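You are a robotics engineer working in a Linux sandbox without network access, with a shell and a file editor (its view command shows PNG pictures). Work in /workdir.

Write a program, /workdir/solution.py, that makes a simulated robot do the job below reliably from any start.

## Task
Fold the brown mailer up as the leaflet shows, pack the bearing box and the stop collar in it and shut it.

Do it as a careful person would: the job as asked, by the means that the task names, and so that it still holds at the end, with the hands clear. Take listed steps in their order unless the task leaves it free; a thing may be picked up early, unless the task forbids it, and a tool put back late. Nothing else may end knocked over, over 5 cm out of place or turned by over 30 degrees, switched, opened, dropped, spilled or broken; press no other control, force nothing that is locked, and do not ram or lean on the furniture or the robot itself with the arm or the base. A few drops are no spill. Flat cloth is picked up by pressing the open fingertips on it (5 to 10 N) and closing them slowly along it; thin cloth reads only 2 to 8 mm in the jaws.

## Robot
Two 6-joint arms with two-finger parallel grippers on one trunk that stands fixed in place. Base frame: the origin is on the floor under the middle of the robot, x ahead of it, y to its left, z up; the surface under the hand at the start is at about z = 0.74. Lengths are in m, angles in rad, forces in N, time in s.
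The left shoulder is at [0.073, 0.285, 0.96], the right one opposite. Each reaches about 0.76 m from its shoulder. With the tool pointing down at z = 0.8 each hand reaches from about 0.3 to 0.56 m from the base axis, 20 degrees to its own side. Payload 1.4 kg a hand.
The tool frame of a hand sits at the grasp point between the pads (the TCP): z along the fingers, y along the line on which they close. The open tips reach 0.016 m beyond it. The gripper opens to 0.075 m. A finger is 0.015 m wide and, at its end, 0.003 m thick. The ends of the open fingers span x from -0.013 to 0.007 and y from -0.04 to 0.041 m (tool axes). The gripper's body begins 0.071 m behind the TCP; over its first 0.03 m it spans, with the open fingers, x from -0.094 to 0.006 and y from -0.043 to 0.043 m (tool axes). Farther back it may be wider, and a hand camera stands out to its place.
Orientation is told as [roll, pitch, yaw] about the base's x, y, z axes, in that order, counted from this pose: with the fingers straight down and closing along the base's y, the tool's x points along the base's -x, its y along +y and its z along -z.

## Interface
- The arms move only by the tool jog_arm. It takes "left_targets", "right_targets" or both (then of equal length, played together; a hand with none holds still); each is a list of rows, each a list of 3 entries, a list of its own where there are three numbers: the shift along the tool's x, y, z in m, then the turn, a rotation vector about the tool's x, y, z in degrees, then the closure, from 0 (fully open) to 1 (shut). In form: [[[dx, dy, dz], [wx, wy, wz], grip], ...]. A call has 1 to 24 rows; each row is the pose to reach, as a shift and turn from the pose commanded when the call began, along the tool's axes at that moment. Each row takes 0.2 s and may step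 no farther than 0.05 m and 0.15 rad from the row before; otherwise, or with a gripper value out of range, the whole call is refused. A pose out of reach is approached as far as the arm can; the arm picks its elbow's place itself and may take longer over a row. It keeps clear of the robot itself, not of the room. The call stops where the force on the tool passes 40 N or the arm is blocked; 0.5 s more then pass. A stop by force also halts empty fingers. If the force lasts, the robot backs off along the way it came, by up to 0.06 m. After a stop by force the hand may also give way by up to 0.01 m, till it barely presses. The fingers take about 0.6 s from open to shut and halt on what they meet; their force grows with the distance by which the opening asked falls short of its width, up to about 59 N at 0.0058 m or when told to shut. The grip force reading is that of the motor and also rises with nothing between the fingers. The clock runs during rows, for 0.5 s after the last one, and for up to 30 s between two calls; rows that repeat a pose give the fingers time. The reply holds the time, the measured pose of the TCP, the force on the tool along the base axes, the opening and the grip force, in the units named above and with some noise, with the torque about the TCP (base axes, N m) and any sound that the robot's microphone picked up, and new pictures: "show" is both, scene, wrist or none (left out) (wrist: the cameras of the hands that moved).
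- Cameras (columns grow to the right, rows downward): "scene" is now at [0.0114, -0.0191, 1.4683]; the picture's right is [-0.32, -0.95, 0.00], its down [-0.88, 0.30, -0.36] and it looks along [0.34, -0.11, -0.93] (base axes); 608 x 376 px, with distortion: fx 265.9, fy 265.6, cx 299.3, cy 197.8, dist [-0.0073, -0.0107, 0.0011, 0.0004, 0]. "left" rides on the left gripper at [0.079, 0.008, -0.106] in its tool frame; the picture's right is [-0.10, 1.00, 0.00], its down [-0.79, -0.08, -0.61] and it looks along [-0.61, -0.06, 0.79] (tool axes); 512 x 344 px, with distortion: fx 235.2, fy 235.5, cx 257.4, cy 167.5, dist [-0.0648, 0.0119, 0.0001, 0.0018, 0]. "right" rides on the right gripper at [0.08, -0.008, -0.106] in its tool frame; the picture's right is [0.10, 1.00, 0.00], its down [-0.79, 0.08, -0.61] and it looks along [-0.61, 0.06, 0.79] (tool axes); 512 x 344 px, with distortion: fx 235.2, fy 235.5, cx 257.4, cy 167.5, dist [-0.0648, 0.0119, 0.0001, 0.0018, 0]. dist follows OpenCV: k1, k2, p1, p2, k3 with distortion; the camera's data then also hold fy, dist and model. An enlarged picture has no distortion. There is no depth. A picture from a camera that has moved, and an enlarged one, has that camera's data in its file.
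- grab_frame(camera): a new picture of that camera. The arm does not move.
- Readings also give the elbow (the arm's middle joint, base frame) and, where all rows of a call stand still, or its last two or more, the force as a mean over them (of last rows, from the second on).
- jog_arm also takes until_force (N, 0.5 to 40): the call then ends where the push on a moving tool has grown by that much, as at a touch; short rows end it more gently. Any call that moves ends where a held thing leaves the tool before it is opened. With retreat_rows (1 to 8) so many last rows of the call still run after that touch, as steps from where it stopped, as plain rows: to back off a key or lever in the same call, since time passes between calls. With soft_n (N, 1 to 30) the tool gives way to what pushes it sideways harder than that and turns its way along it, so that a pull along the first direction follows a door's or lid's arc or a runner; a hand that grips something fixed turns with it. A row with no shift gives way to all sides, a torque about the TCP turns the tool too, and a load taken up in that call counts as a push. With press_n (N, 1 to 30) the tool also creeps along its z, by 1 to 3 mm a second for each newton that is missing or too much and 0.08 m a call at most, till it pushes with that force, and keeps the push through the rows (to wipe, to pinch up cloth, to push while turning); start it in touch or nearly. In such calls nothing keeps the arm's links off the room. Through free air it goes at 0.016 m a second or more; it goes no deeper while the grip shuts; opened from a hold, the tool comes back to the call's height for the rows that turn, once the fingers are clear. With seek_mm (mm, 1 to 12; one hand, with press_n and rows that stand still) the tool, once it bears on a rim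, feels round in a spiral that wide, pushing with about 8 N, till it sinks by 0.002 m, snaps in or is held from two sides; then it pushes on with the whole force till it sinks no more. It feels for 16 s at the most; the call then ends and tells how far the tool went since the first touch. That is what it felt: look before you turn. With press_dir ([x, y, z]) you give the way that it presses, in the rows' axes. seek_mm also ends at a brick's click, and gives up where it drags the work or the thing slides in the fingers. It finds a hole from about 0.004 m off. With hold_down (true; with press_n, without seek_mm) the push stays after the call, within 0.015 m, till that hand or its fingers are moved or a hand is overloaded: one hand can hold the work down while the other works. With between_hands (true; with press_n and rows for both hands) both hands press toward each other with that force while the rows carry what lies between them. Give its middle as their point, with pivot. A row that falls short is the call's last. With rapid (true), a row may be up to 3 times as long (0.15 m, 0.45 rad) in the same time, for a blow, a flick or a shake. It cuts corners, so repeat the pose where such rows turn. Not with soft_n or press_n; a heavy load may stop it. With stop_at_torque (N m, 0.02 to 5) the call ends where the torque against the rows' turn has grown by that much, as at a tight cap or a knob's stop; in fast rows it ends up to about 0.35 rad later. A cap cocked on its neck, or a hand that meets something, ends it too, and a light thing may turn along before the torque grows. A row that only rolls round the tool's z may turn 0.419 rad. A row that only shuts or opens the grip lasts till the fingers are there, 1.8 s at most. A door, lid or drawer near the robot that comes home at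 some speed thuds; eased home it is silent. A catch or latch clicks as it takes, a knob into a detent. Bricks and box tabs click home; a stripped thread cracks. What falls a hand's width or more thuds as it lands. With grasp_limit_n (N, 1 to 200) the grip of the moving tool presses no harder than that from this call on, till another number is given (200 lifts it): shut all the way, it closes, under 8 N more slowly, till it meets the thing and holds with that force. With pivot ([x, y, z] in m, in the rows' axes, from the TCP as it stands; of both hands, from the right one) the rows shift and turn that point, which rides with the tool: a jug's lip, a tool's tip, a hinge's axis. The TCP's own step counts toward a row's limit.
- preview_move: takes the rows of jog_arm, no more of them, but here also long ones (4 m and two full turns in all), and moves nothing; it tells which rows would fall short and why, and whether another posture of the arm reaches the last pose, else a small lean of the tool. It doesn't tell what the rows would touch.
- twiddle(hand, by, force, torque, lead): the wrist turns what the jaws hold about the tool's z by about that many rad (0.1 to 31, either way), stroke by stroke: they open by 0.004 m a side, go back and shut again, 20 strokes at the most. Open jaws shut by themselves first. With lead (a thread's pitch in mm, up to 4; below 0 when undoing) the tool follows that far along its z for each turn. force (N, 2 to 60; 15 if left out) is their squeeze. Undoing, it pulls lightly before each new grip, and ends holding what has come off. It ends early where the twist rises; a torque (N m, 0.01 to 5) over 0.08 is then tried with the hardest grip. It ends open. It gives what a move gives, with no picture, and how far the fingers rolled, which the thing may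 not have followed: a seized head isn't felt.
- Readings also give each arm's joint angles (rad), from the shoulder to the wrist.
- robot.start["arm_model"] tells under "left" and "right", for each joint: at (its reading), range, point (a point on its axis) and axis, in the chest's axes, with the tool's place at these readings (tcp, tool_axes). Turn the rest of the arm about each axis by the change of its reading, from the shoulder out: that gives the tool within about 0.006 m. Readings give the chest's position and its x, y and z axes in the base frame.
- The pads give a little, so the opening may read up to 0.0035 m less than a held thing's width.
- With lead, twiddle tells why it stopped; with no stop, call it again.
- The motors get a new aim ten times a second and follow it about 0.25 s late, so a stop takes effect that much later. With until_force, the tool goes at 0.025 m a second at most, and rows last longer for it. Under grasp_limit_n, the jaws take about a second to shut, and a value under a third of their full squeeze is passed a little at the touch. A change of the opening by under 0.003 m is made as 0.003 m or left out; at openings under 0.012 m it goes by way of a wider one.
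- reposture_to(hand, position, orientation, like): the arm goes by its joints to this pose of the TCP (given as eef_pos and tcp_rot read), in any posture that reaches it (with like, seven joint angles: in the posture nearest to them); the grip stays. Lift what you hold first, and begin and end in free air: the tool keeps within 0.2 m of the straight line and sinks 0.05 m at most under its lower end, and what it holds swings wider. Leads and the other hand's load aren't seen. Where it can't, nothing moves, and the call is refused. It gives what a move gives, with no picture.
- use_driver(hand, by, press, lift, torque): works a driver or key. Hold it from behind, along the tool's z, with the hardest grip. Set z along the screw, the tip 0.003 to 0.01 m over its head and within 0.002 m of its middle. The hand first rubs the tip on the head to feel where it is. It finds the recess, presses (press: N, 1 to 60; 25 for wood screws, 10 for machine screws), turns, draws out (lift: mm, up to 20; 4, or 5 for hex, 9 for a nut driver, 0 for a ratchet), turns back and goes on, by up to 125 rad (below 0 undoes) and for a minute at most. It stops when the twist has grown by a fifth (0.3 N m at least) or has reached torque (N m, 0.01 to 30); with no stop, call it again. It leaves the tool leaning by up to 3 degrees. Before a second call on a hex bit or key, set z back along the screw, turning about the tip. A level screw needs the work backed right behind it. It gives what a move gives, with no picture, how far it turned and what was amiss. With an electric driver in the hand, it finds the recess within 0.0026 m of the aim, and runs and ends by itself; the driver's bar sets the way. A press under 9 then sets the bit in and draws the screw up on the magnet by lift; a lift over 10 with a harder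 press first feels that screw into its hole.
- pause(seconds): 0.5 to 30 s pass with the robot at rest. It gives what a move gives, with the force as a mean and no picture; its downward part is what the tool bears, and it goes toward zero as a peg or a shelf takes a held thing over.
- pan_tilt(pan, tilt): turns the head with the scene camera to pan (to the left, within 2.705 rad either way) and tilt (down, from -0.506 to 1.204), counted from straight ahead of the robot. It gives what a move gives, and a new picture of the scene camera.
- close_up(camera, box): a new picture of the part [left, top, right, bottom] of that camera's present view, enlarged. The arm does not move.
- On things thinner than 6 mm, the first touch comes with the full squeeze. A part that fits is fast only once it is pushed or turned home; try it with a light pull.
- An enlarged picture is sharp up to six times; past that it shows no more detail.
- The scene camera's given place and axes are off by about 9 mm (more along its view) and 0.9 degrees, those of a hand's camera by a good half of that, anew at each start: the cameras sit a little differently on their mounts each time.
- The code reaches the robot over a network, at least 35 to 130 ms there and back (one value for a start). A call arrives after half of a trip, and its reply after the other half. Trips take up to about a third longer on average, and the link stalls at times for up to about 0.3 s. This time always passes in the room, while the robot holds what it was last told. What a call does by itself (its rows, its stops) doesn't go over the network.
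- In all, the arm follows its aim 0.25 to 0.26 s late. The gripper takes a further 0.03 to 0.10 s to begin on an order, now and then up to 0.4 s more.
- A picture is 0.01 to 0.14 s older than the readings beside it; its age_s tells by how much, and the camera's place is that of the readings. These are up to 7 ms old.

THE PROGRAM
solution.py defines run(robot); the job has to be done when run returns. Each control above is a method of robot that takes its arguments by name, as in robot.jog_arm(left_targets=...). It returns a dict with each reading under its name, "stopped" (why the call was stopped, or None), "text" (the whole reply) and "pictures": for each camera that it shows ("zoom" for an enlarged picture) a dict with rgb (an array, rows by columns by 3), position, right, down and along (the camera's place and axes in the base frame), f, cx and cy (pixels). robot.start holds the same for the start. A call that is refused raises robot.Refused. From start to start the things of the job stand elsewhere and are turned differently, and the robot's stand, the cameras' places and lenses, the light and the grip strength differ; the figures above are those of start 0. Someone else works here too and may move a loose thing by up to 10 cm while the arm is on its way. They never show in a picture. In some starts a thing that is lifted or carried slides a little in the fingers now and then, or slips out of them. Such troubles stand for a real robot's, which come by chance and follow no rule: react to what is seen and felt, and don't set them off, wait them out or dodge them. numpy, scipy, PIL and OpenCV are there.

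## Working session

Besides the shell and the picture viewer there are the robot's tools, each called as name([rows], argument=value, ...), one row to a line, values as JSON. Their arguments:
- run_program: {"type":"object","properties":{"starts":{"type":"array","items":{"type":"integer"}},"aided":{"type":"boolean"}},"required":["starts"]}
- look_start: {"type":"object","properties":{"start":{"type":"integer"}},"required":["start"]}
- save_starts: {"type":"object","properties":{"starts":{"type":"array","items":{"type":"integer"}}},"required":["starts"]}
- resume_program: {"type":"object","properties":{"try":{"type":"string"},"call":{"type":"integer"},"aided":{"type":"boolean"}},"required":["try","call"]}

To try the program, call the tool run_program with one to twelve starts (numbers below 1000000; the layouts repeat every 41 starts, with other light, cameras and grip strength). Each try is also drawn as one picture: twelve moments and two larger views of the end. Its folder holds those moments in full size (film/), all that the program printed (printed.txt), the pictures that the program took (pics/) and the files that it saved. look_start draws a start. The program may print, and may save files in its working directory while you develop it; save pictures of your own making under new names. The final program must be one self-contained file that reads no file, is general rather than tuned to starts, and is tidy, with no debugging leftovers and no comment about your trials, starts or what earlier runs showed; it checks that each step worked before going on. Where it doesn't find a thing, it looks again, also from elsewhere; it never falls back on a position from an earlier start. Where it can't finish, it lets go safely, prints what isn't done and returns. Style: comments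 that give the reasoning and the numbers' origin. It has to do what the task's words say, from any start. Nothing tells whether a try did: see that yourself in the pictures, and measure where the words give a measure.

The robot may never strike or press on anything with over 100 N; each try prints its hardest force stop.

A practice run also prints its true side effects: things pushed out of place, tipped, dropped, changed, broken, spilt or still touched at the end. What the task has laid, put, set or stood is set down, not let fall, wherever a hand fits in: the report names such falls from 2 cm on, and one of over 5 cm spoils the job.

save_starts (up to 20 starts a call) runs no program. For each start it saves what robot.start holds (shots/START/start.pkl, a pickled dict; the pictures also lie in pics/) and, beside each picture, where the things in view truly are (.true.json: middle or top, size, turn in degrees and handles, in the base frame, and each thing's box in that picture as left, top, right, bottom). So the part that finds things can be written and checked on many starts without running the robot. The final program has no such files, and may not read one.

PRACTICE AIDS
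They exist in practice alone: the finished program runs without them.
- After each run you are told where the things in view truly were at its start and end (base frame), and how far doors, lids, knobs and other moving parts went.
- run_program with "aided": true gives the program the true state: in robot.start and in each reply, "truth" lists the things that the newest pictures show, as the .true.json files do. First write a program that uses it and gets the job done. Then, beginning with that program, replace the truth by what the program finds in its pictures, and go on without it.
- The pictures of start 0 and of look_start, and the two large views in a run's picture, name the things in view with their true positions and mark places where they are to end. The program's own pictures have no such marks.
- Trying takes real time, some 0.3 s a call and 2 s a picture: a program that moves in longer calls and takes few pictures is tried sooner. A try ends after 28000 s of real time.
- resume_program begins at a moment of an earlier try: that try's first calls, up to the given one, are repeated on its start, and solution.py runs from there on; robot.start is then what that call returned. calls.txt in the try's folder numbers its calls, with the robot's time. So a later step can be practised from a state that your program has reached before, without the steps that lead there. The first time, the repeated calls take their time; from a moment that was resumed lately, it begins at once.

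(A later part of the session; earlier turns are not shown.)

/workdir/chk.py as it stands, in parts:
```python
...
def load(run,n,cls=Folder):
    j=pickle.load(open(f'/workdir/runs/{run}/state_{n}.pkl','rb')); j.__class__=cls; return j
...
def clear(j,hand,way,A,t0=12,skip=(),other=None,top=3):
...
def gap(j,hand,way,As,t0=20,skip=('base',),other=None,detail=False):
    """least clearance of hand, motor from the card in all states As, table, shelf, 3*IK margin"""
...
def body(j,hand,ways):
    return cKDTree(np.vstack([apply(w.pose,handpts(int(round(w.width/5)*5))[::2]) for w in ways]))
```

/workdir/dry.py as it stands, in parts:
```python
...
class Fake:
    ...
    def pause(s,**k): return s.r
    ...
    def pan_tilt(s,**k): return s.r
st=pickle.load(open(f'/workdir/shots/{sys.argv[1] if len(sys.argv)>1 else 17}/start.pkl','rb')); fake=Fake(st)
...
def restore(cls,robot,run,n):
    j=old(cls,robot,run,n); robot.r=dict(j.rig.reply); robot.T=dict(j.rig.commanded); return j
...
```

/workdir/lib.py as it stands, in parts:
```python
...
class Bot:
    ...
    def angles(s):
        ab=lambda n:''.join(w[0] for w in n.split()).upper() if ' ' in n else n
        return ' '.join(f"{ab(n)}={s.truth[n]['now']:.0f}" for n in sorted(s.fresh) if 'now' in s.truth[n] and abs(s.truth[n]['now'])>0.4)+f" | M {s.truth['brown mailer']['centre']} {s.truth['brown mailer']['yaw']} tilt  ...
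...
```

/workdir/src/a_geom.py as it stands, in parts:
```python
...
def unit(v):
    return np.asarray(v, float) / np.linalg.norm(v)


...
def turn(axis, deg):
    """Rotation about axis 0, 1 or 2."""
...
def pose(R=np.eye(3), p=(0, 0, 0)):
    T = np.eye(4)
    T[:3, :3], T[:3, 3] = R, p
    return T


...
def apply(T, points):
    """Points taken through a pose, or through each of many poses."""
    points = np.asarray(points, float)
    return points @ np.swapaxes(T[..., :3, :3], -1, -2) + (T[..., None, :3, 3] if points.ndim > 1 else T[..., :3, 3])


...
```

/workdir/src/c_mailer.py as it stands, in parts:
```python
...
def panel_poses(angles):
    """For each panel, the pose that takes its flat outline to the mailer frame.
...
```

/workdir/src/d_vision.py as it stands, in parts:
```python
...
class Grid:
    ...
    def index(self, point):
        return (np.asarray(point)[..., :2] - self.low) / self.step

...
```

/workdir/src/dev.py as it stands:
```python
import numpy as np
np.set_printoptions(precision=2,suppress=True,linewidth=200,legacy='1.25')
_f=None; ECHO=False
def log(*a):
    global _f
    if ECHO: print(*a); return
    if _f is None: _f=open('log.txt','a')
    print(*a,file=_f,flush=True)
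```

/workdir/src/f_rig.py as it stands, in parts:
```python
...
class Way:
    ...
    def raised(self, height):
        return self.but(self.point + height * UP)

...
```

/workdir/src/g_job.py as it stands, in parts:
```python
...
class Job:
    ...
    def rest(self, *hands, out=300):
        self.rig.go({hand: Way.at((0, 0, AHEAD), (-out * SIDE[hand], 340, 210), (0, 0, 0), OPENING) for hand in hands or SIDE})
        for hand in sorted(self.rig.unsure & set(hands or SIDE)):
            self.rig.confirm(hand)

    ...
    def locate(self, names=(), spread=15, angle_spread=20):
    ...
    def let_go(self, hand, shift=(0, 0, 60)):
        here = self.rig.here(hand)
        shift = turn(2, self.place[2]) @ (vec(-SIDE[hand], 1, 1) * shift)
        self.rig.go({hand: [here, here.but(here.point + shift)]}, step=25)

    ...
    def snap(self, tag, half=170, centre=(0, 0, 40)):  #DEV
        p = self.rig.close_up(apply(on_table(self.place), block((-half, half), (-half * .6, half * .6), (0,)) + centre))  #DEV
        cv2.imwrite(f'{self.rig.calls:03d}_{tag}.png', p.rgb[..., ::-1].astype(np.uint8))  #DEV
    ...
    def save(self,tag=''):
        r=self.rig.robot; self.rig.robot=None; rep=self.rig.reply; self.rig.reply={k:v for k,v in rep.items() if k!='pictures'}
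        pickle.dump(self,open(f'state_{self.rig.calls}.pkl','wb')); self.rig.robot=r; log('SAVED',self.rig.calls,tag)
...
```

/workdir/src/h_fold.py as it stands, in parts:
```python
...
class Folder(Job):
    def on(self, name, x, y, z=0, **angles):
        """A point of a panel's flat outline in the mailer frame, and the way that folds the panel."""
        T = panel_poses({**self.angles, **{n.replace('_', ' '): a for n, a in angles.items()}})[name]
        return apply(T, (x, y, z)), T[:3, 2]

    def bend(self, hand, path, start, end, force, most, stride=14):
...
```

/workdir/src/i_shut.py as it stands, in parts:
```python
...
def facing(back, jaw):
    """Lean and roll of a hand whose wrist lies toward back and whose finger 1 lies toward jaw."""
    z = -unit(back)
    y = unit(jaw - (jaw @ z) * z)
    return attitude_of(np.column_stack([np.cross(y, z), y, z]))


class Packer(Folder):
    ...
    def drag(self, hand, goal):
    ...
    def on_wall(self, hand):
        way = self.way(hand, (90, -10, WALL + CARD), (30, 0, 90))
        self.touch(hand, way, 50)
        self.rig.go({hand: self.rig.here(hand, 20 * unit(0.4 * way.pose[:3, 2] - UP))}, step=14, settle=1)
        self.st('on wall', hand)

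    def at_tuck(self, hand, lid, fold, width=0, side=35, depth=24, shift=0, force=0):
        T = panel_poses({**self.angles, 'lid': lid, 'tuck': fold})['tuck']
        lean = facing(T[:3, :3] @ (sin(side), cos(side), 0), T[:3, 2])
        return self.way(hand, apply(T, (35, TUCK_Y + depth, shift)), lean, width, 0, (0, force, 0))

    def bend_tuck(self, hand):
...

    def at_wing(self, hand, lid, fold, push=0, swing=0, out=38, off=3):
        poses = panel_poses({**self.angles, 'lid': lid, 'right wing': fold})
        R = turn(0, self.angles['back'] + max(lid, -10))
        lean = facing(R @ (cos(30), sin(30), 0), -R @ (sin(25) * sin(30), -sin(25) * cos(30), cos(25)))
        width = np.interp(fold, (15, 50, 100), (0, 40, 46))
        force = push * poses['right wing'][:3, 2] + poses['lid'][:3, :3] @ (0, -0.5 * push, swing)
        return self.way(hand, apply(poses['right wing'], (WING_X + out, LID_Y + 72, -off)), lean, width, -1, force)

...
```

View /workdir/runs/066_start17/film.png

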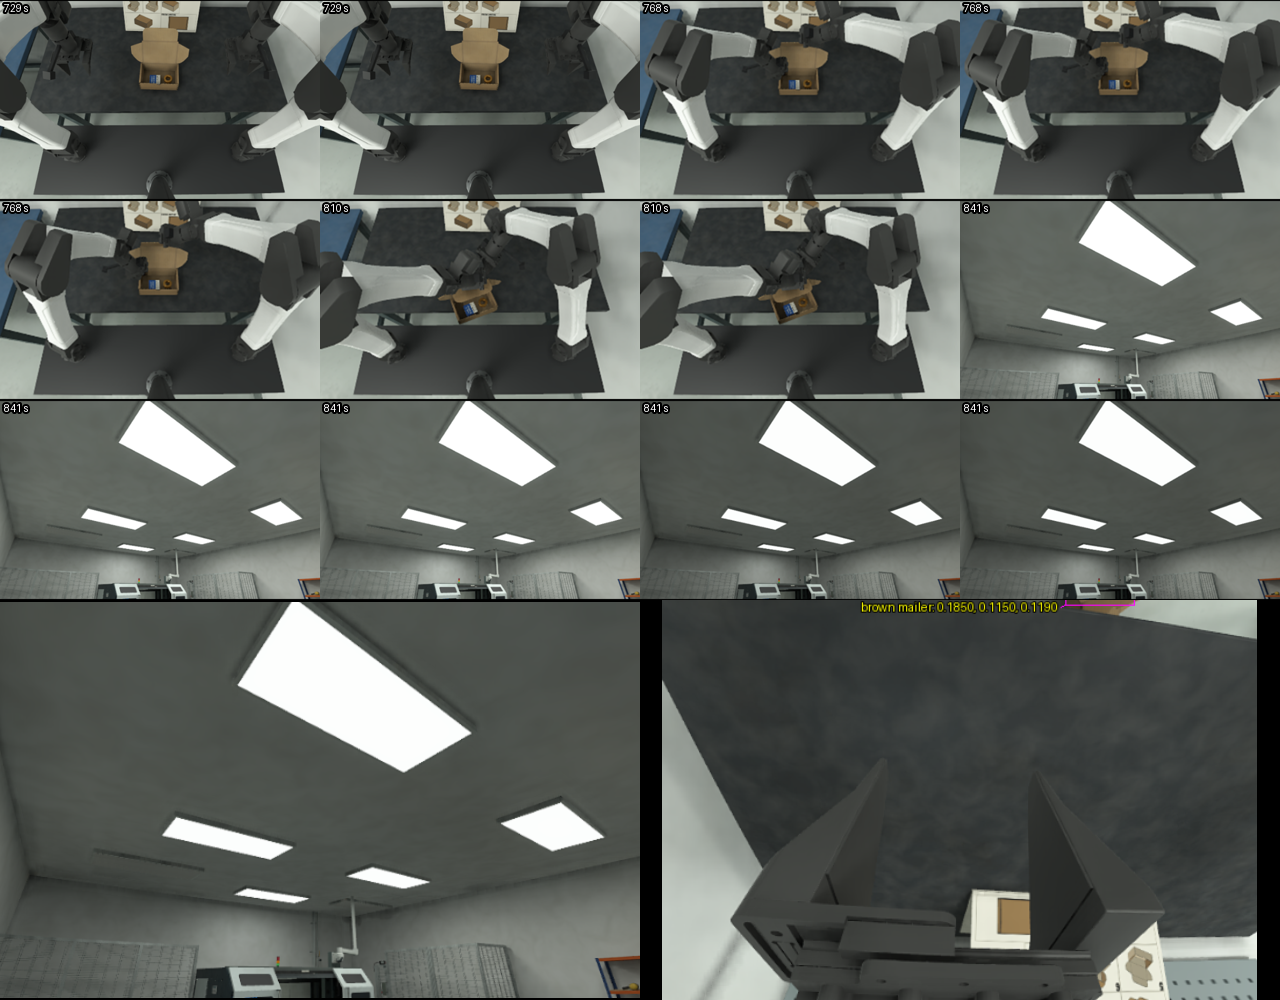

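```bash
cd /workdir
python3 - <<'E'
s=open('src/i_shut.py').read()
a=s.index("    def at_wing(")
s=s[:a]+'''    def at_wing(self, hand, rest):
        def path(fold, out=38, off=3):
            lid = rest + np.interp(fold, (0, 12), (0, 20))
            point, push = self.on('right wing', WING_X + out, LID_Y + 66, -off, lid=lid, right_wing=fold)
            R = turn(0, self.angles['back'] + rest + 18)
            lean = facing(R @ (cos(28), sin(28), 0), -R[:, 2])
            return self.way(hand, point, lean, np.interp(fold, (15, 70, 110, 140), (0, 70, 70, 44)), -1, push)
        return path

    def crease_wing(self, hand, gap=15):
        rig, path = self.rig, self.at_wing(hand, self.angles['lid'] - 5)
        rig.go({hand: [path(0, 85, -25).but(force=0), path(0, 80, 10).but(force=0)]})
        rig.go({hand: path(0, 38, 10).but(force=0)}, step=20)
        self.st('behind', hand)
        self.bend(hand, path, 0, 138, 0.5, 6, stride=18)
        way = path(162).but(force=0, width=36)
        rig.go({hand: way}, step=8, settle=1)
        self.st('deep', hand)
        middle = Way.of(rig.way[hand].pose, 36)
        rig.go({hand: middle.but(width=gap)}, settle=3)
        self.st('pinched', hand)
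        rig.go({hand: middle.but(width=70)}, settle=3)
        self.st('opened', hand)
        rig.go({hand: [path(110).but(force=0), path(80, 38, 12).but(force=0, width=70), path(80, 38, 50).but(force=0, width=70)]}, step=15)
        self.angles[hand + ' wing'] = 90
'''
s=s.replace("(90, -10, WALL + CARD), (30, 0, 90))","(90, -22, WALL + CARD), (30, -8, 90))")
open('src/i_shut.py','w').write(s)
E
cat > solution.py <<'E'
import sys; sys.path.insert(0,'/workdir/src')
from i_shut import *
def run(robot):
    j=Packer.restore(robot,'066_start17',430); rig=j.rig; R,Lh='right','left'
    try:
        for h in (R,Lh):
            j.on_wall(OTHER[h]); j.crease_wing(h); j.let_go(OTHER[h],(30,0,60)); j.rest(); j.locate(['lid','tuck',h+' wing']); j.snap('wing',200,(0,30,90))
        j.save()
    finally:
        robot.pan_tilt(pan=2.5,tilt=-0.5)
E
NOLID=1 ./dry.py
```

```text
dry ok, t=853
```

resume_program(try="066_start17", call=430, aided=true)

```text
start 17: the program crashed; ended at 818 s after 20 calls; force stops 0; side effects: none; picture: runs/067_start17/film.png
truly, at the start (base frame, m): brown mailer middle [0.416, -0.052, 0.741], turned -105.0 degrees; bearing box middle [0.534, 0.222, 0.749], turned 45.0 degrees; brown mailer inside top [0.42, -0.053, 0.743], turned -105.0 degrees; stop collar middle [0.528, -0.239, 0.748], turned 26.0 degrees; brown mailer right inner wall middle [0.367, -0.24, 0.742], turned to -0.0 degrees (shut 90.0, open 0.0); brown mailer right wall top middle [0.376, -0.207, 0.742], turned to -0.0 degrees (shut 90.0, open 0.0); brown mailer right outer wall middle [0.385, -0.173, 0.742], turned to 0.0 degrees (shut 90.0, open 0.0); brown mailer right front ear middle [0.303, -0.141, 0.742], turned to 0.0 degrees (shut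 90.0, open 0.0); brown mailer left inner wall middle [0.465, 0.136, 0.742], turned to 0.0 degrees (shut 90.0, open 0.0)
truly, at the end (base frame, m): brown mailer middle [0.379, 0.059, 0.741], turned -97.0 degrees; bearing box middle [0.427, 0.482, 0.749], turned 44.0 degrees; brown mailer inside top [0.383, 0.059, 0.743], turned -97.0 degrees; stop collar middle [0.35, 0.026, 0.751], turned 53.0 degrees; brown mailer right lid wing middle [0.435, -0.053, 0.859], turned to 21.4 degrees (shut 90.0, open 0.0); brown mailer right wall top middle [0.367, -0.03, 0.805], turned to 87.0 degrees (shut 90.0, open 0.0); brown mailer right outer wall middle [0.367, -0.033, 0.773], turned to 89.6 degrees (shut 90.0, open 0.0); brown mailer right inner wall middle [0.368, -0.026, 0.774], turned to 92.3 degrees (shut 90.0, open 0.0); brown mailer lid middle [0.456, 0.049, 0.855], turned to -24.1 degrees (shut 90.0, open 0.0); brown mailer tuck flap middle [0.465, 0.048, 0.93], turned to 50.4 degrees (shut 90.0, open 0.0); brown mailer back wall middle [0.435, 0.052, 0.773], turned to 90.6 degrees (shut 90.0, open 0.0); brown mailer front wall middle [0.323, 0.067, 0.773], turned to 89.5 degrees (shut 90.0, open 0.0); brown mailer left lid wing middle [0.47, 0.154, 0.855], turned to 0.0 degrees (shut 90.0, open 0.0); brown mailer left wall top middle [0.391, 0.149, 0.805], turned to 87.2 degrees (shut 90.0, open 0.0); brown mailer left inner wall middle [0.39, 0.145, 0.774], turned to 92.1 degrees (shut 90.0, open 0.0); brown mailer left outer wall middle [0.391, 0.152, 0.773], turned to 89.6 degrees (shut 90.0, open 0.0)
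truly, parts that move: brown mailer right inner wall turns from 90 (shut) to 0 (open) degrees: -0 at the start, -0 to 92.3 on the way, 92.3 at the end; brown mailer right wall top turns from 90 (shut) to 0 (open) degrees: -0 at the start, -0 to 87.1 on the way, 87 at the end; brown mailer right outer wall turns from 90 (shut) to 0 (open) degrees: 0 at the start, 0 to 89.6 on the way, 89.6 at the end; brown mailer right front ear turns from 90 (shut) to 0 (open) degrees: 0 at the start, 0 to 0 on the way, 0 at the end; brown mailer left inner wall turns from 90 (shut) to 0 (open) degrees: 0 at the start, 0 to 92.1 on the way, 92.1 at the end; brown mailer front wall turns from 90 (shut) to 0 (open) degrees: 89.4 at the start, 89 to 89.5 on the way, 89.5 at the end; brown mailer lid turns from 90 (shut) to 0 (open) degrees: -25.6 at the start, -28.9 to -20.9 on the way, -24.1 at the end; brown mailer back wall turns from 90 (shut) to 0 (open) degrees: 89.2 at the start, 89.2 to 90.6 on the way, 90.6 at the end
Traceback (most recent call last):
  File "solution.py", line 7, in run
    j.on_wall(OTHER[h]); j.crease_wing(h); j.let_go(OTHER[h],(30,0,60)); j.rest(); j.locate(['lid','tuck',h+' wing']); j.snap('wing',200,(0,30,90))
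                                           ~~~~~~~~^^^^^^^^^^^^^^^^^^^^
  File "/workdir/src/g_job.py", line 151, in let_go
    self.rig.go({hand: [here, here.but(here.point + shift)]}, step=25)
    ~~~~~~~~~~~^^^^^^^^^^^^^^^^^^^^^^^^^^^^^^^^^^^^^^^^^^^^^^^^^^^^^^^
  File "/workdir/src/f_rig.py", line 143, in go
    self.play(rows + rows[-1:] * settle, **options)
    ~~~~~~~~~^^^^^^^^^^^^^^^^^^^^^^^^^^^^^^^^^^^^^^
  File "/workdir/src/f_rig.py", line 171, in play
    raise Missed(reply['stopped'] or 'a pose was out of reach')
a_geom.Missed: a pose was out of reach
```

```bash
cd /workdir && cat > solution.py <<'E'
import sys; sys.path.insert(0,'/workdir/src')
from i_shut import *
def run(robot):
    j=Packer.restore(robot,'062_start17',409); rig=j.rig; R,Lh='right','left'; rig.calls=408
    try:
        j.drag(R,vec(396,0,-90)); j.rest(R); j.locate(['lid'])
        j.bend_tuck(R); j.rest(); j.locate(['lid','tuck']); j.save()
        for h in (R,Lh):
            j.on_wall(OTHER[h]); j.crease_wing(h); j.let_go(OTHER[h],(30,0,60)); j.rest(); j.locate(['lid','tuck',h+' wing']); j.snap('wing',200,(0,30,90))
        j.save()
    finally:
        robot.pan_tilt(pan=2.5,tilt=-0.5)
E
NOLID=1 ./dry.py
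```

```text
dry ok, t=848
```

resume_program(try="062_start17", call=408, aided=true)

```text
start 17: the program ran to its end; ended at 855 s after 67 calls; force stops 0; side effects: none; picture: runs/068_start17/film.png
truly, at the start (base frame, m): brown mailer middle [0.416, -0.052, 0.741], turned -105.0 degrees; bearing box middle [0.534, 0.222, 0.749], turned 45.0 degrees; brown mailer inside top [0.42, -0.053, 0.743], turned -105.0 degrees; stop collar middle [0.528, -0.239, 0.748], turned 26.0 degrees; brown mailer right inner wall middle [0.367, -0.24, 0.742], turned to -0.0 degrees (shut 90.0, open 0.0); brown mailer right wall top middle [0.376, -0.207, 0.742], turned to -0.0 degrees (shut 90.0, open 0.0); brown mailer right outer wall middle [0.385, -0.173, 0.742], turned to 0.0 degrees (shut 90.0, open 0.0); brown mailer right front ear middle [0.303, -0.141, 0.742], turned to 0.0 degrees (shut 90.0, open 0.0); brown mailer left inner wall middle [0.465, 0.136, 0.742], turned to 0.0 degrees (shut 90.0, open 0.0)
truly, at the end (base frame, m): brown mailer middle [0.383, 0.004, 0.741], turned -82.0 degrees; bearing box middle [0.37, 0.023, 0.752], turned 9.0 degrees; brown mailer inside top [0.387, 0.005, 0.743], turned -82.0 degrees; stop collar middle [0.389, -0.042, 0.751], turned 125.0 degrees; brown mailer left lid wing middle [0.424, 0.116, 0.86], turned to 1.4 degrees (shut 90.0, open 0.0); brown mailer left wall top middle [0.37, 0.093, 0.805], turned to 87.3 degrees (shut 90.0, open 0.0); brown mailer right lid wing middle [0.428, -0.073, 0.86], turned to 88.9 degrees (shut 90.0, open 0.0); brown mailer right wall top middle [0.396, -0.085, 0.805], turned to 87.0 degrees (shut 90.0, open 0.0); brown mailer left outer wall middle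 [0.37, 0.097, 0.773], turned to 89.6 degrees (shut 90.0, open 0.0); brown mailer left inner wall middle [0.371, 0.09, 0.774], turned to 92.1 degrees (shut 90.0, open 0.0); brown mailer right outer wall middle [0.396, -0.089, 0.773], turned to 89.6 degrees (shut 90.0, open 0.0); brown mailer right inner wall middle [0.395, -0.082, 0.774], turned to 92.3 degrees (shut 90.0, open 0.0); brown mailer tuck flap middle [0.422, 0.01, 0.934], turned to 45.3 degrees (shut 90.0, open 0.0); brown mailer lid middle [0.439, 0.012, 0.859], turned to -2.7 degrees (shut 90.0, open 0.0); brown mailer front wall middle [0.327, -0.004, 0.773], turned to 89.5 degrees (shut 90.0, open 0.0); brown mailer back wall middle [0.438, 0.012, 0.773], turned to 90.9 degrees (shut 90.0, open 0.0)
truly, parts that move: brown mailer right inner wall turns from 90 (shut) to 0 (open) degrees: -0 at the start, -0 to 92.3 on the way, 92.3 at the end; brown mailer right wall top turns from 90 (shut) to 0 (open) degrees: -0 at the start, -0 to 87.1 on the way, 87 at the end; brown mailer right outer wall turns from 90 (shut) to 0 (open) degrees: 0 at the start, 0 to 90.4 on the way, 89.6 at the end; brown mailer right front ear turns from 90 (shut) to 0 (open) degrees: 0 at the start, 0 to 0 on the way, 0 at the end; brown mailer left inner wall turns from 90 (shut) to 0 (open) degrees: 0 at the start, 0 to 92.1 on the way, 92.1 at the end; brown mailer right lid wing turns from 90 (shut) to 0 (open) degrees: 18.2 at the start, 18.2 to 162.8 on the way, 88.9 at the end; brown mailer left wall top turns from 90 (shut) to 0 (open) degrees: 87.4 at the start, 87.3 to 87.4 on the way, 87.3 at the end; brown mailer left lid wing turns from 90 (shut) to 0 (open) degrees: 0 at the start, 0 to 13.7 on the way, 1.4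 at the end
```

```bash
cd /workdir && W=400 ./r2 | tail -42 | sed 's/ RLW=18//; s/ TF=5[45]//'; ./vv 2 0.9
```

```text
412 739s dragged r [29.1 -51.4 44] e[-1 5 2] F[-0.5 1.5 1.2] w2.9 | lid=-26 M[398, -1, 742] -91.0 tilt 1
locate [401.1 -0.7 -90.3 -22.3] moved [5.1 -0.7 -0.3] 198 0.92 | lid=-27 M[397, -1, 741] -91.0
419 752s on wall l [-86 -18.8 68.7] e[2 1 1] F[-2.4 -0.5 19.1] w0.0 | lid=-27 M[397, -1, 741] -91.0
421 758s astride r [34.3 118 192.6] e[-1 1 5] F[-0.1 0.5 0.7] w74.6 | lid=-27 M[397, -1, 741] -91.0
422 760s closing r [35.2 115.1 189.1] e[0 9 4] F[-0 2.5 0.1] w45.5 | lid=-25 M[397, -1, 741] -91.0
423 764s gripped r [34.4 105.9 192.5] e[-1 0 8] F[0.4 0.2 2] w2.3 | lid=-30 TF=46 M[397, -2, 741] -91.0
424 767s bent r [33.9 86.9 164.2] e[-1 -0 -2] F[0.4 -1.7 1.1] w2.3 | lid=-33 TF=109 M[398, -2, 741] -91.0
425 769s bent r [35.8 100.6 187.2] e[1 1 5] F[1.7 -1.4 0.1] w2.3 | lid=-32 TF=61 M[398, -2, 742] -91.0
locate [401.7 -1.4 -89.8 -25.9 50.8] moved [0.6 -0.6 0.5] 153 0.82 | lid=-32 M[398, -2, 741] -91.0
SAVED 430 
433 784s on wall l [-85.8 -17.3 69.3] e[2 2 1] F[-1.1 -0.1 19.7] w0.0 | lid=-32 M[398, -2, 741] -91.0
435 789s behind r [121.9 104.1 113.2] e[2 1 -1] F[1.2 1.9 0.3] w0.0 | lid=-32 M[398, -2, 741] -91.0
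436 791s bend 16 f0.5 r [120.5 65.1 127.4] e[1 0 -3] F[0.6 1.8 0] w4.2 | lid=-21 RLW=28 M[398, -2, 741] -91.0
437 792s bend 30 f0.7 r [119.2 55.2 129.8] e[4 0 -3] F[0.8 -1.2 -0.7] w23.9 | lid=-17 RLW=33 M[398, -2, 741] -91.0
438 794s bend 42 f1.1 r [113.7 49 132.7] e[4 1 -2] F[1.6 0.7 -0.3] w41.7 | lid=-15 RLW=42 M[398, -2, 741] -91.0
439 796s bend 54 f1.7 r [108 43.8 134.3] e[4 1 -2] F[1.7 2.1 -0.2] w57.2 | lid=-13 RLW=50 M[397, -2, 741] -91.0
440 798s bend 68 f2.3 r [99.3 39.6 136.1] e[3 1 -1] F[2.9 0.2 -0.1] w69.9 | lid=-11 RLW=63 M[397, -2, 741] -91.0
441 798s bend 82 f2.7 r [89.9 37.9 134.5] e[2 1 -3] F[2.8 0.7 -0.5] w69.9 | lid=-20 RLW=83 M[397, -2, 741] -91.0
442 799s bend 101 f3.0 r [77.8 37.2 136.3] e[-1 1 -1] F[2.3 1.1 -0.1] w69.9 | lid=-26 RLW=98 M[397, -2, 741] -91.0
443 801s bend 120 f3.0 r [66.4 42 136] e[0 2 -1] F[1.3 -0.6 0.5] w62.3 | lid=-30 RLW=110 M[397, -2, 741] -91.0
444 802s bend 143 f2.8 r [57.6 52.3 134.7] e[2 6 -0] F[1.2 -0 0.8] w45.5 | lid=-30 RLW=124 M[397, -2, 741] -91.0
445 804s deep r [52.2 58.8 133.3] e[5 -0 1] F[2.1 -1.4 -0.1] w36.0 | lid=-28 RLW=136 M[397, -2, 741] -91.0
446 806s pinched r [51.1 77.3 129.5] e[4 1 2] F[0.9 -1.3 0.3] w13.9 | lid=-22 RLW=163 M[397, -2, 741] -91.0
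447 808s opened r [50.1 77 130.9] e[3 0 3] F[0.4 -1.1 0.4] w69.9 | lid=-27 RLW=124 M[398, -2, 741] -91.0
locate [401.7 -1.6 -89.9 -20.8 50.2 89.8] moved [-0 -0.2 -0.1] 175 0.88 | lid=-28 RLW=89 M[398, -2, 741] -91.0
455 822s on wall r [90.2 -16.7 66.3] e[-2 4 2] F[3.1 -0.8 20.8] w0.0 | lid=-28 RLW=89 M[398, -2, 741] -91.0
457 827s behind l [-120.5 98.8 115.7] e[-0 1 -2] F[-0.1 2.2 -0.9] w0.0 | lid=-28 RLW=89 M[398, -2, 741] -91.0
458 828s bend 14 f0.5 l [-120.6 60.2 124.6] e[-2 1 -6] F[-1.3 1.6 -0.8] w3.9 | LLW=10 lid=-8 RLW=89 M[397, -2, 742] -90.0
459 830s bend 25 f0.9 l [-119.2 53 126.7] e[-3 3 -6] F[-2 2.1 -1.1] w21.2 | LLW=10 lid=-4 RLW=89 M[396, -1, 741] -90.0
460 832s bend 37 f1.5 l [-115 46 128.4] e[-3 2 -5] F[-1.6 2.5 -1.1] w35.7 | LLW=11 RLW=89 M[395, -1, 742] -89.0
461 833s bend 53 f2.1 l [-107.4 39.3 131.6] e[-1 1 -2] F[-1.6 0.8 0] w51.0 | LLW=8 lid=6 RLW=89 M[394, 0, 742] -88.0
462 835s bend 71 f2.3 l [-96.9 33.6 136.5] e[0 1 2] F[-1.4 -0.6 0.3] w70.1 | LLW=9 lid=8 RLW=89 TF=47 M[391, 1, 741] -87.0
463 836s bend 84 f2.3 l [-87.7 36.6 136] e[-2 7 1] F[-1.6 2.7 0.4] w70.1 | LLW=11 lid=8 RLW=89 TF=46 M[391, 1, 741] -87.0
464 837s bend 103 f2.6 l [-77.2 37.3 136.3] e[-0 7 1] F[-2 2.1 -0.1] w70.1 | LLW=13 lid=8 RLW=89 TF=45 M[390, 1, 741] -86.0
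465 838s bend 126 f2.4 l [-66 41.7 134.2] e[-1 8 -0] F[-0.5 0.2 0] w60.6 | LLW=14 lid=8 RLW=89 TF=45 M[390, 1, 741] -86.0
466 840s bend 151 f2.0 l [-56.6 50.7 132.3] e[-3 9 -1] F[-1.3 1.6 -0.2] w44.3 | LLW=10 lid=7 RLW=89 TF=45 M[390, 1, 741] -86.0
467 841s deep l [-49.3 56.4 133.4] e[-3 3 2] F[-0.4 0.7 0.3] w36.3 | LLW=8 lid=5 RLW=89 TF=45 M[390, 1, 741] -86.0
468 843s pinched l [-47.9 72.6 130.3] e[-1 2 2] F[-0.4 -0.7 0.4] w15.2 | RLW=89 TF=45 M[390, 1, 741] -86.0
469 845s opened l [-48.5 75.8 129.1] e[-2 5 0] F[-0.9 0.9 -0.3] w69.7 | LLW=14 lid=4 RLW=89 TF=45 M[385, 3, 742] -83.0
locate [387.3 4.4 -81.2 -2.6 50.2 91.2] moved [-14.4 6 8.7] 79 0.48 | lid=-3 RLW=89 TF=45 M[383, 4, 741] -82.0
SAVED 474 
28.06:49
```

View /workdir/v/m.png

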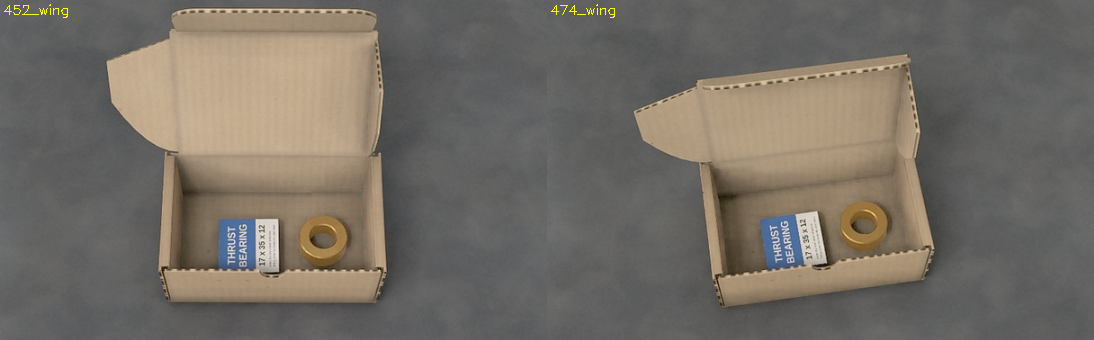

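```bash
cd /workdir && python3 - <<'E'
s=open('src/i_shut.py').read()
a=s.index("    def at_tuck(")
s=s[:a]+'''    def at_tuck(self, hand, lid, fold, width=20, depth=24, shift=0, force=(0, 0, 0)):
        T = panel_poses({**self.angles, 'lid': lid, 'tuck': fold})['tuck']
        lean = facing(T[:3, :3] @ (sin(35), cos(35), 0), T[:3, 2])
        return self.way(hand, apply(T, (35, TUCK_Y + depth, shift)), lean, width, 0, force)

    def take_tuck(self, hand):
        rig, lid = self.rig, self.angles['lid'] - 4
        fold = max(19 - lid, self.angles.get('tuck', 0))
        shift = -0.3 * (fold - self.angles.get('tuck', 0))
        rig.go({hand: [self.at_tuck(hand, lid, fold + 20, OPENING, 110, shift - 16), self.at_tuck(hand, lid, fold, OPENING, 75, shift)]})
        rig.go({hand: [self.at_tuck(hand, lid, fold, OPENING, 21, shift), self.at_tuck(hand, lid, fold, 45, 21, -2)]}, step=15)
        rig.gripping.add(hand)
        rig.go({hand: rig.way[hand]}, settle=4, grasp_limit_n=30)
        self.st('gripped', hand)
        return lid

    def bend_tuck(self, hand):
        self.on_wall(OTHER[hand])
        lid = self.take_tuck(hand)
        self.rig.go({hand: self.at_tuck(hand, lid, 106, force=(0, 1, 0))}, step=15, settle=1)
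        self.st('bent', hand)
        self.angles['tuck'] = 56

    def stay_lid(self, hand, lid=-14):
        self.rig.go({hand: self.at_tuck(hand, lid, self.angles['tuck'])}, step=15)
        self.rig.go({hand: self.rig.here(hand, turn(2, self.place[2]) @ turn(0, lid) @ (0, 0, -8))}, step=10, settle=1)
        self.angles['lid'] = lid
        self.st('stay', hand)

    def leave_tuck(self, hand):
        rig = self.rig
        rig.go({hand: rig.here(hand)}, step=10)
        rig.gripping.discard(hand)
        here = rig.here(hand).but(width=50)
        rig.go({hand: here}, settle=3, grasp_limit_n=200)
        rig.go({hand: here.but(here.point - 75 * here.pose[:3, 2])}, step=25)

    def crease_wing(self, hand, gap=14):
        rig, R = self.rig, turn(0, self.angles['back'] + self.angles['lid'] + 2)
        lean = facing(R @ (cos(28), sin(28), 0), -R[:, 2])

        def path(fold, out=38, off=3):
            point, push = self.on('right wing', WING_X + out, LID_Y + 66, -off, right_wing=fold)
            return self.way(hand, point, lean, np.interp(fold, (15, 70, 110, 140), (0, 62, 62, 44)), -1, push)
        rig.go({hand: [path(0, 90, -20).but(force=0), path(0, 80, 12).but(force=0)]})
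        rig.go({hand: path(0, 38, 12).but(force=0)}, step=20)
        self.st('behind', hand)
        self.bend(hand, path, 0, 138, 0.8, 7, stride=18)
        rig.go({hand: path(162).but(force=2 * path(162).force, width=36)}, step=8, settle=1)
        self.st('deep', hand)
        middle = Way.of(rig.way[hand].pose, 36)
        rig.go({hand: middle.but(middle.point + 8 * path(170).force, width=gap)}, settle=3)
        self.st('pinched', hand)
        rig.go({hand: middle.but(width=70)}, settle=3)
        rig.go({hand: [path(110).but(force=0), path(80, 38, 12).but(force=0), path(80, 38, 50).but(force=0)]}, step=15)
        self.angles[hand + ' wing'] = 90

    def on_lid(self, hand, lid, force=0, off=3):
        point, push = self.on('lid', 42, LID_Y + np.interp(lid, (-20, 40), (98, 86)), -off, lid=lid)
        return self.way(hand, point, (38, np.interp(lid, (-20, 20), (0, 10)), 0), 0, 0, force * push)

    def at_corner(self, hand, lid, fold, wide=0, lift=0, force=0):
        behind = self.on('lid', 25, TUCK_Y - 34, -CARD / 2, lid=lid)[0]
        ahead = self.on('tuck', 25, TUCK_Y + 34, -CARD / 2, lid=lid, tuck=fold)[0]
        out = unit(np.cross(ahead - behind, (1, 0, 0)))
        return self.way(hand, (behind + ahead) / 2 + lift * out, facing(out + (0.4, 0, 0), ahead - behind),
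                        np.linalg.norm(ahead - behind) + wide, 0, -force * out)

    def shut(self, hand):
        rig, other, lid = self.rig, OTHER[hand], self.angles['lid'] - 4
        rig.go({hand: [self.way(hand, (170, 20, 190), (30, -5, 0)), self.on_lid(hand, lid, 0, 18).raised(25), self.on_lid(hand, lid, 0, 14)]}, step=30)
        for lid in (0, 15, 30, 47):
            rig.go({hand: self.on_lid(hand, lid, 0.5 + lid / 30)}, step=8)
            self.st(f'lid {lid}', hand)
        tuck = self.angles['tuck']
        rig.go({other: [self.at_corner(other, 49, tuck, 6, 70), self.at_corner(other, 49, tuck, 6, 14)]}, step=30)
        for lid, fold in ((50, tuck), (50, 80), (51, 100), (52, 118), (60, 118), (69, 118)):
            rig.go({other: self.at_corner(other, lid, fold, force=1.2), hand: self.on_lid(hand, lid, 1)}, step=5, settle=1)
            self.st(f'corner {lid} {fold}')
        rig.go({other: self.at_corner(other, 69, 118, 8, 3), hand: self.on_lid(hand, 70, 3)}, settle=2)
        rig.go({other: self.at_corner(other, 69, 118, 8, 70)}, step=15)
        self.st('tuck in', hand)
        for lid, force in ((80, 4), (91, 6), (91, 12)):
            rig.go({hand: self.on_lid(hand, lid, force)}, step=8, settle=1)
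            self.st(f'lid {lid} clicks {rig.clicks}', hand)
        self.let_go(hand)
        self.angles.update(lid=90, tuck=90)
'''
open('src/i_shut.py','w').write(s)
E
cat > solution.py <<'E'
import sys; sys.path.insert(0,'/workdir/src')
from i_shut import *
def run(robot):
    j=Packer.restore(robot,'062_start17',409); rig=j.rig; R,Lh='right','left'; rig.calls=408
    try:
        j.drag(R,vec(396,0,-90)); j.rest(R); j.locate(['lid'])
        j.bend_tuck(R); j.stay_lid(R); j.let_go(Lh,(60,0,60)); j.crease_wing(Lh); j.leave_tuck(R)
        j.rest(); j.locate(['lid','tuck','left wing']); j.save()
        j.take_tuck(Lh); j.stay_lid(Lh); j.crease_wing(R); j.leave_tuck(Lh)
        j.rest(); j.locate(['lid','tuck','left wing','right wing']); j.snap('wing',200,(0,30,90)); j.save()
        j.shut(R); j.rest(); robot.pause(seconds=5); rig.calls+=1; j.snap('shut'); j.st('end')
    finally:
        robot.pan_tilt(pan=2.5,tilt=-0.5)
E
NOLID=1 ./dry.py; cat > q3.py <<'E'
from chk import *
from i_shut import *
j=load('068_start17',430,Packer); j.angles.update({'left wing':90,'right wing':90,'tuck':55}); R,Lh='right','left'
for L in (-18,0,15,30,47,69,91): print(L,gap(j,R,j.on_lid(R,L),[{**j.angles,'lid':L}],22,('base',),None,True))
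for L,t in ((50,55),(50,80),(52,118),(69,118)): w=j.at_corner(Lh,L,t); print(L,t,round(w.width),gap(j,Lh,w,[{**j.angles,'lid':L,'tuck':t}],50,('base',),body(j,R,[j.on_lid(R,L)]),True),clear(j,Lh,w,{**j.angles,'lid':L,'tuck':t},12,('lid','tuck')))
E
python3 q3.py
```

```text
REACH 468 right -1.2 [ 17.  59.  37.  72. -36.  21.]
dry ok, t=886
-18 {'card': -1, 'motor': 99, 'tab': 99, 'shelf': 99, 'ik': 45}
0 {'card': 0, 'motor': 99, 'tab': 99, 'shelf': 99, 'ik': 53}
15 {'card': 2, 'motor': 99, 'tab': 99, 'shelf': 99, 'ik': 53}
30 {'card': 6, 'motor': 99, 'tab': 99, 'shelf': 99, 'ik': 68}
47 {'card': 10, 'motor': 99, 'tab': 99, 'shelf': 99, 'ik': 91}
69 {'card': 13, 'motor': 99, 'tab': 99, 'shelf': 99, 'ik': 99}
91 {'card': 6, 'motor': 99, 'tab': 84, 'shelf': 99, 'ik': 99}
50 55 62 {'card': 29, 'motor': 99, 'tab': 99, 'shelf': 99, 'ik': 71, 'hands': 14} [-25 -26 124] [-22  14 -87]  | tab=142 ik=24
50 80 54 {'card': 29, 'motor': 99, 'tab': 99, 'shelf': 99, 'ik': 99, 'hands': 16} [-25 -24 117] [-22   2 -90]  | tab=148 ik=41
52 118 38 {'card': 24, 'motor': 99, 'tab': 99, 'shelf': 99, 'ik': 99, 'hands': 20} [-25 -16 108] [-22 -18 -94]  | tab=133 ik=61
69 118 38 {'card': 24, 'motor': 99, 'tab': 95, 'shelf': 71, 'ik': 99, 'hands': 40} [-25 -26  84] [-23 -34 -97] front=15@24 | tab=95 ik=42
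```

```bash
cd /workdir && python3 - <<'E'
s=open('src/i_shut.py').read()
s=s.replace("def on_lid(self, hand, lid, force=0, off=3):","def on_lid(self, hand, lid, force=0, off=3, x=42):").replace("self.on('lid', 42, LID_Y","self.on('lid', x, LID_Y")
s=s.replace("[self.way(hand, (170, 20, 190), (30, -5, 0)), self.on_lid(hand, lid, 0, 18).raised(25), self.on_lid(hand, lid, 0, 14)]","[self.on_lid(hand, lid, 0, -10, 150), self.on_lid(hand, lid, 0, 16, 110), self.on_lid(hand, lid, 0, 16)]").replace("(38, np.interp(lid, (-20, 20), (0, 10)), 0)","(38, np.interp(lid, (-20, 20), (-3, 10)), 0)")
open('src/i_shut.py','w').write(s)
E
NOLID=1 ./dry.py
```

```text
dry ok, t=886
```

resume_program(try="062_start17", call=408, aided=true)

```text
start 17: the program crashed; ended at 772 s after 18 calls; force stops 0; side effects: spares mailer flap is still touched; spares mailer left side is still touched; spares mailer left roll is still touched; picture: runs/069_start17/film.png
truly, at the start (base frame, m): brown mailer middle [0.416, -0.052, 0.741], turned -105.0 degrees; bearing box middle [0.534, 0.222, 0.749], turned 45.0 degrees; brown mailer inside top [0.42, -0.053, 0.743], turned -105.0 degrees; stop collar middle [0.528, -0.239, 0.748], turned 26.0 degrees; brown mailer right inner wall middle [0.367, -0.24, 0.742], turned to -0.0 degrees (shut 90.0, open 0.0); brown mailer right wall top middle [0.376, -0.207, 0.742], turned to -0.0 degrees (shut 90.0, open 0.0); brown mailer right outer wall middle [0.385, -0.173, 0.742], turned to 0.0 degrees (shut 90.0, open 0.0); brown mailer right front ear middle [0.303, -0.141, 0.742], turned to 0.0 degrees (shut 90.0, open 0.0); brown mailer left inner wall middle [0.465, 0.136, 0.742], turned to 0.0 degrees (shut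 90.0, open 0.0)
truly, at the end (base frame, m): brown mailer middle [0.402, -0.002, 0.742], turned -90.0 degrees; bearing box middle [0.392, 0.019, 0.752], turned 1.0 degrees; brown mailer inside top [0.406, -0.002, 0.743], turned -90.0 degrees; stop collar middle [0.401, -0.048, 0.752], turned 117.0 degrees; brown mailer left wall top middle [0.402, 0.088, 0.805], turned to 87.3 degrees (shut 90.0, open 0.0); brown mailer tuck flap middle [0.48, -0.002, 0.927], turned to 63.5 degrees (shut 90.0, open 0.0); brown mailer left front ear middle [0.371, 0.088, 0.772], turned to 89.5 degrees (shut 90.0, open 0.0); brown mailer left outer wall middle [0.402, 0.092, 0.773], turned to 89.6 degrees (shut 90.0, open 0.0); brown mailer left inner wall middle [0.402, 0.084, 0.774], turned to 92.0 degrees (shut 90.0, open 0.0); brown mailer left back ear middle [0.434, 0.088, 0.771], turned to 89.5 degrees (shut 90.0, open 0.0); brown mailer lid middle [0.478, -0.002, 0.856], turned to -22.6 degrees (shut 90.0, open 0.0); brown mailer right lid wing middle [0.471, -0.106, 0.859], turned to 18.2 degrees (shut 90.0, open 0.0); brown mailer left lid wing middle [0.479, 0.103, 0.856], turned to 0.0 degrees (shut 90.0, open 0.0); brown mailer front wall middle [0.345, -0.002, 0.773], turned to 89.4 degrees (shut 90.0, open 0.0); brown mailer back wall middle [0.458, -0.002, 0.773], turned to 90.7 degrees (shut 90.0, open 0.0); brown mailer right wall top middle [0.402, -0.092, 0.805], turned to 87.0 degrees (shut 90.0, open 0.0)
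truly, parts that move: brown mailer right inner wall turns from 90 (shut) to 0 (open) degrees: -0 at the start, -0 to 92.3 on the way, 92.3 at the end; brown mailer right wall top turns from 90 (shut) to 0 (open) degrees: -0 at the start, -0 to 87.1 on the way, 87 at the end; brown mailer right outer wall turns from 90 (shut) to 0 (open) degrees: 0 at the start, 0 to 89.6 on the way, 89.6 at the end; brown mailer right front ear turns from 90 (shut) to 0 (open) degrees: 0 at the start, 0 to 0 on the way, 0 at the end; brown mailer left inner wall turns from 90 (shut) to 0 (open) degrees: 0 at the start, 0 to 92 on the way, 92 at the end; brown mailer right lid wing turns from 90 (shut) to 0 (open) degrees: 18.2 at the start, 18.2 to 18.2 on the way, 18.2 at the end; brown mailer left wall top turns from 90 (shut) to 0 (open) degrees: 87.4 at the start, 87.3 to 87.4 on the way, 87.3 at the end; brown mailer left lid wing turns from 90 (shut) to 0 (open) degrees: 0 at the start, 0 to 0 on the way, 0 at the end
Traceback (most recent call last):
  File "solution.py", line 7, in run
    j.bend_tuck(R); j.stay_lid(R); j.let_go(Lh,(60,0,60)); j.crease_wing(Lh); j.leave_tuck(R)
                    ~~~~~~~~~~^^^
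  File "/workdir/src/i_shut.py", line 78, in stay_lid
    self.rig.go({hand: self.rig.here(hand, turn(2, self.place[2]) @ turn(0, lid) @ (0, 0, -8))}, step=10, settle=1)
    ~~~~~~~~~~~^^^^^^^^^^^^^^^^^^^^^^^^^^^^^^^^^^^^^^^^^^^^^^^^^^^^^^^^^^^^^^^^^^^^^^^^^^^^^^^^^^^^^^^^^^^^^^^^^^^^
  File "/workdir/src/f_rig.py", line 143, in go
    self.play(rows + rows[-1:] * settle, **options)
    ~~~~~~~~~^^^^^^^^^^^^^^^^^^^^^^^^^^^^^^^^^^^^^^
  File "/workdir/src/f_rig.py", line 171, in play
    raise Missed(reply['stopped'] or 'a pose was out of reach')
a_geom.Missed: stopped in row 10 (right hand): the arm was blocked; the commanded pose is now the measured one
```

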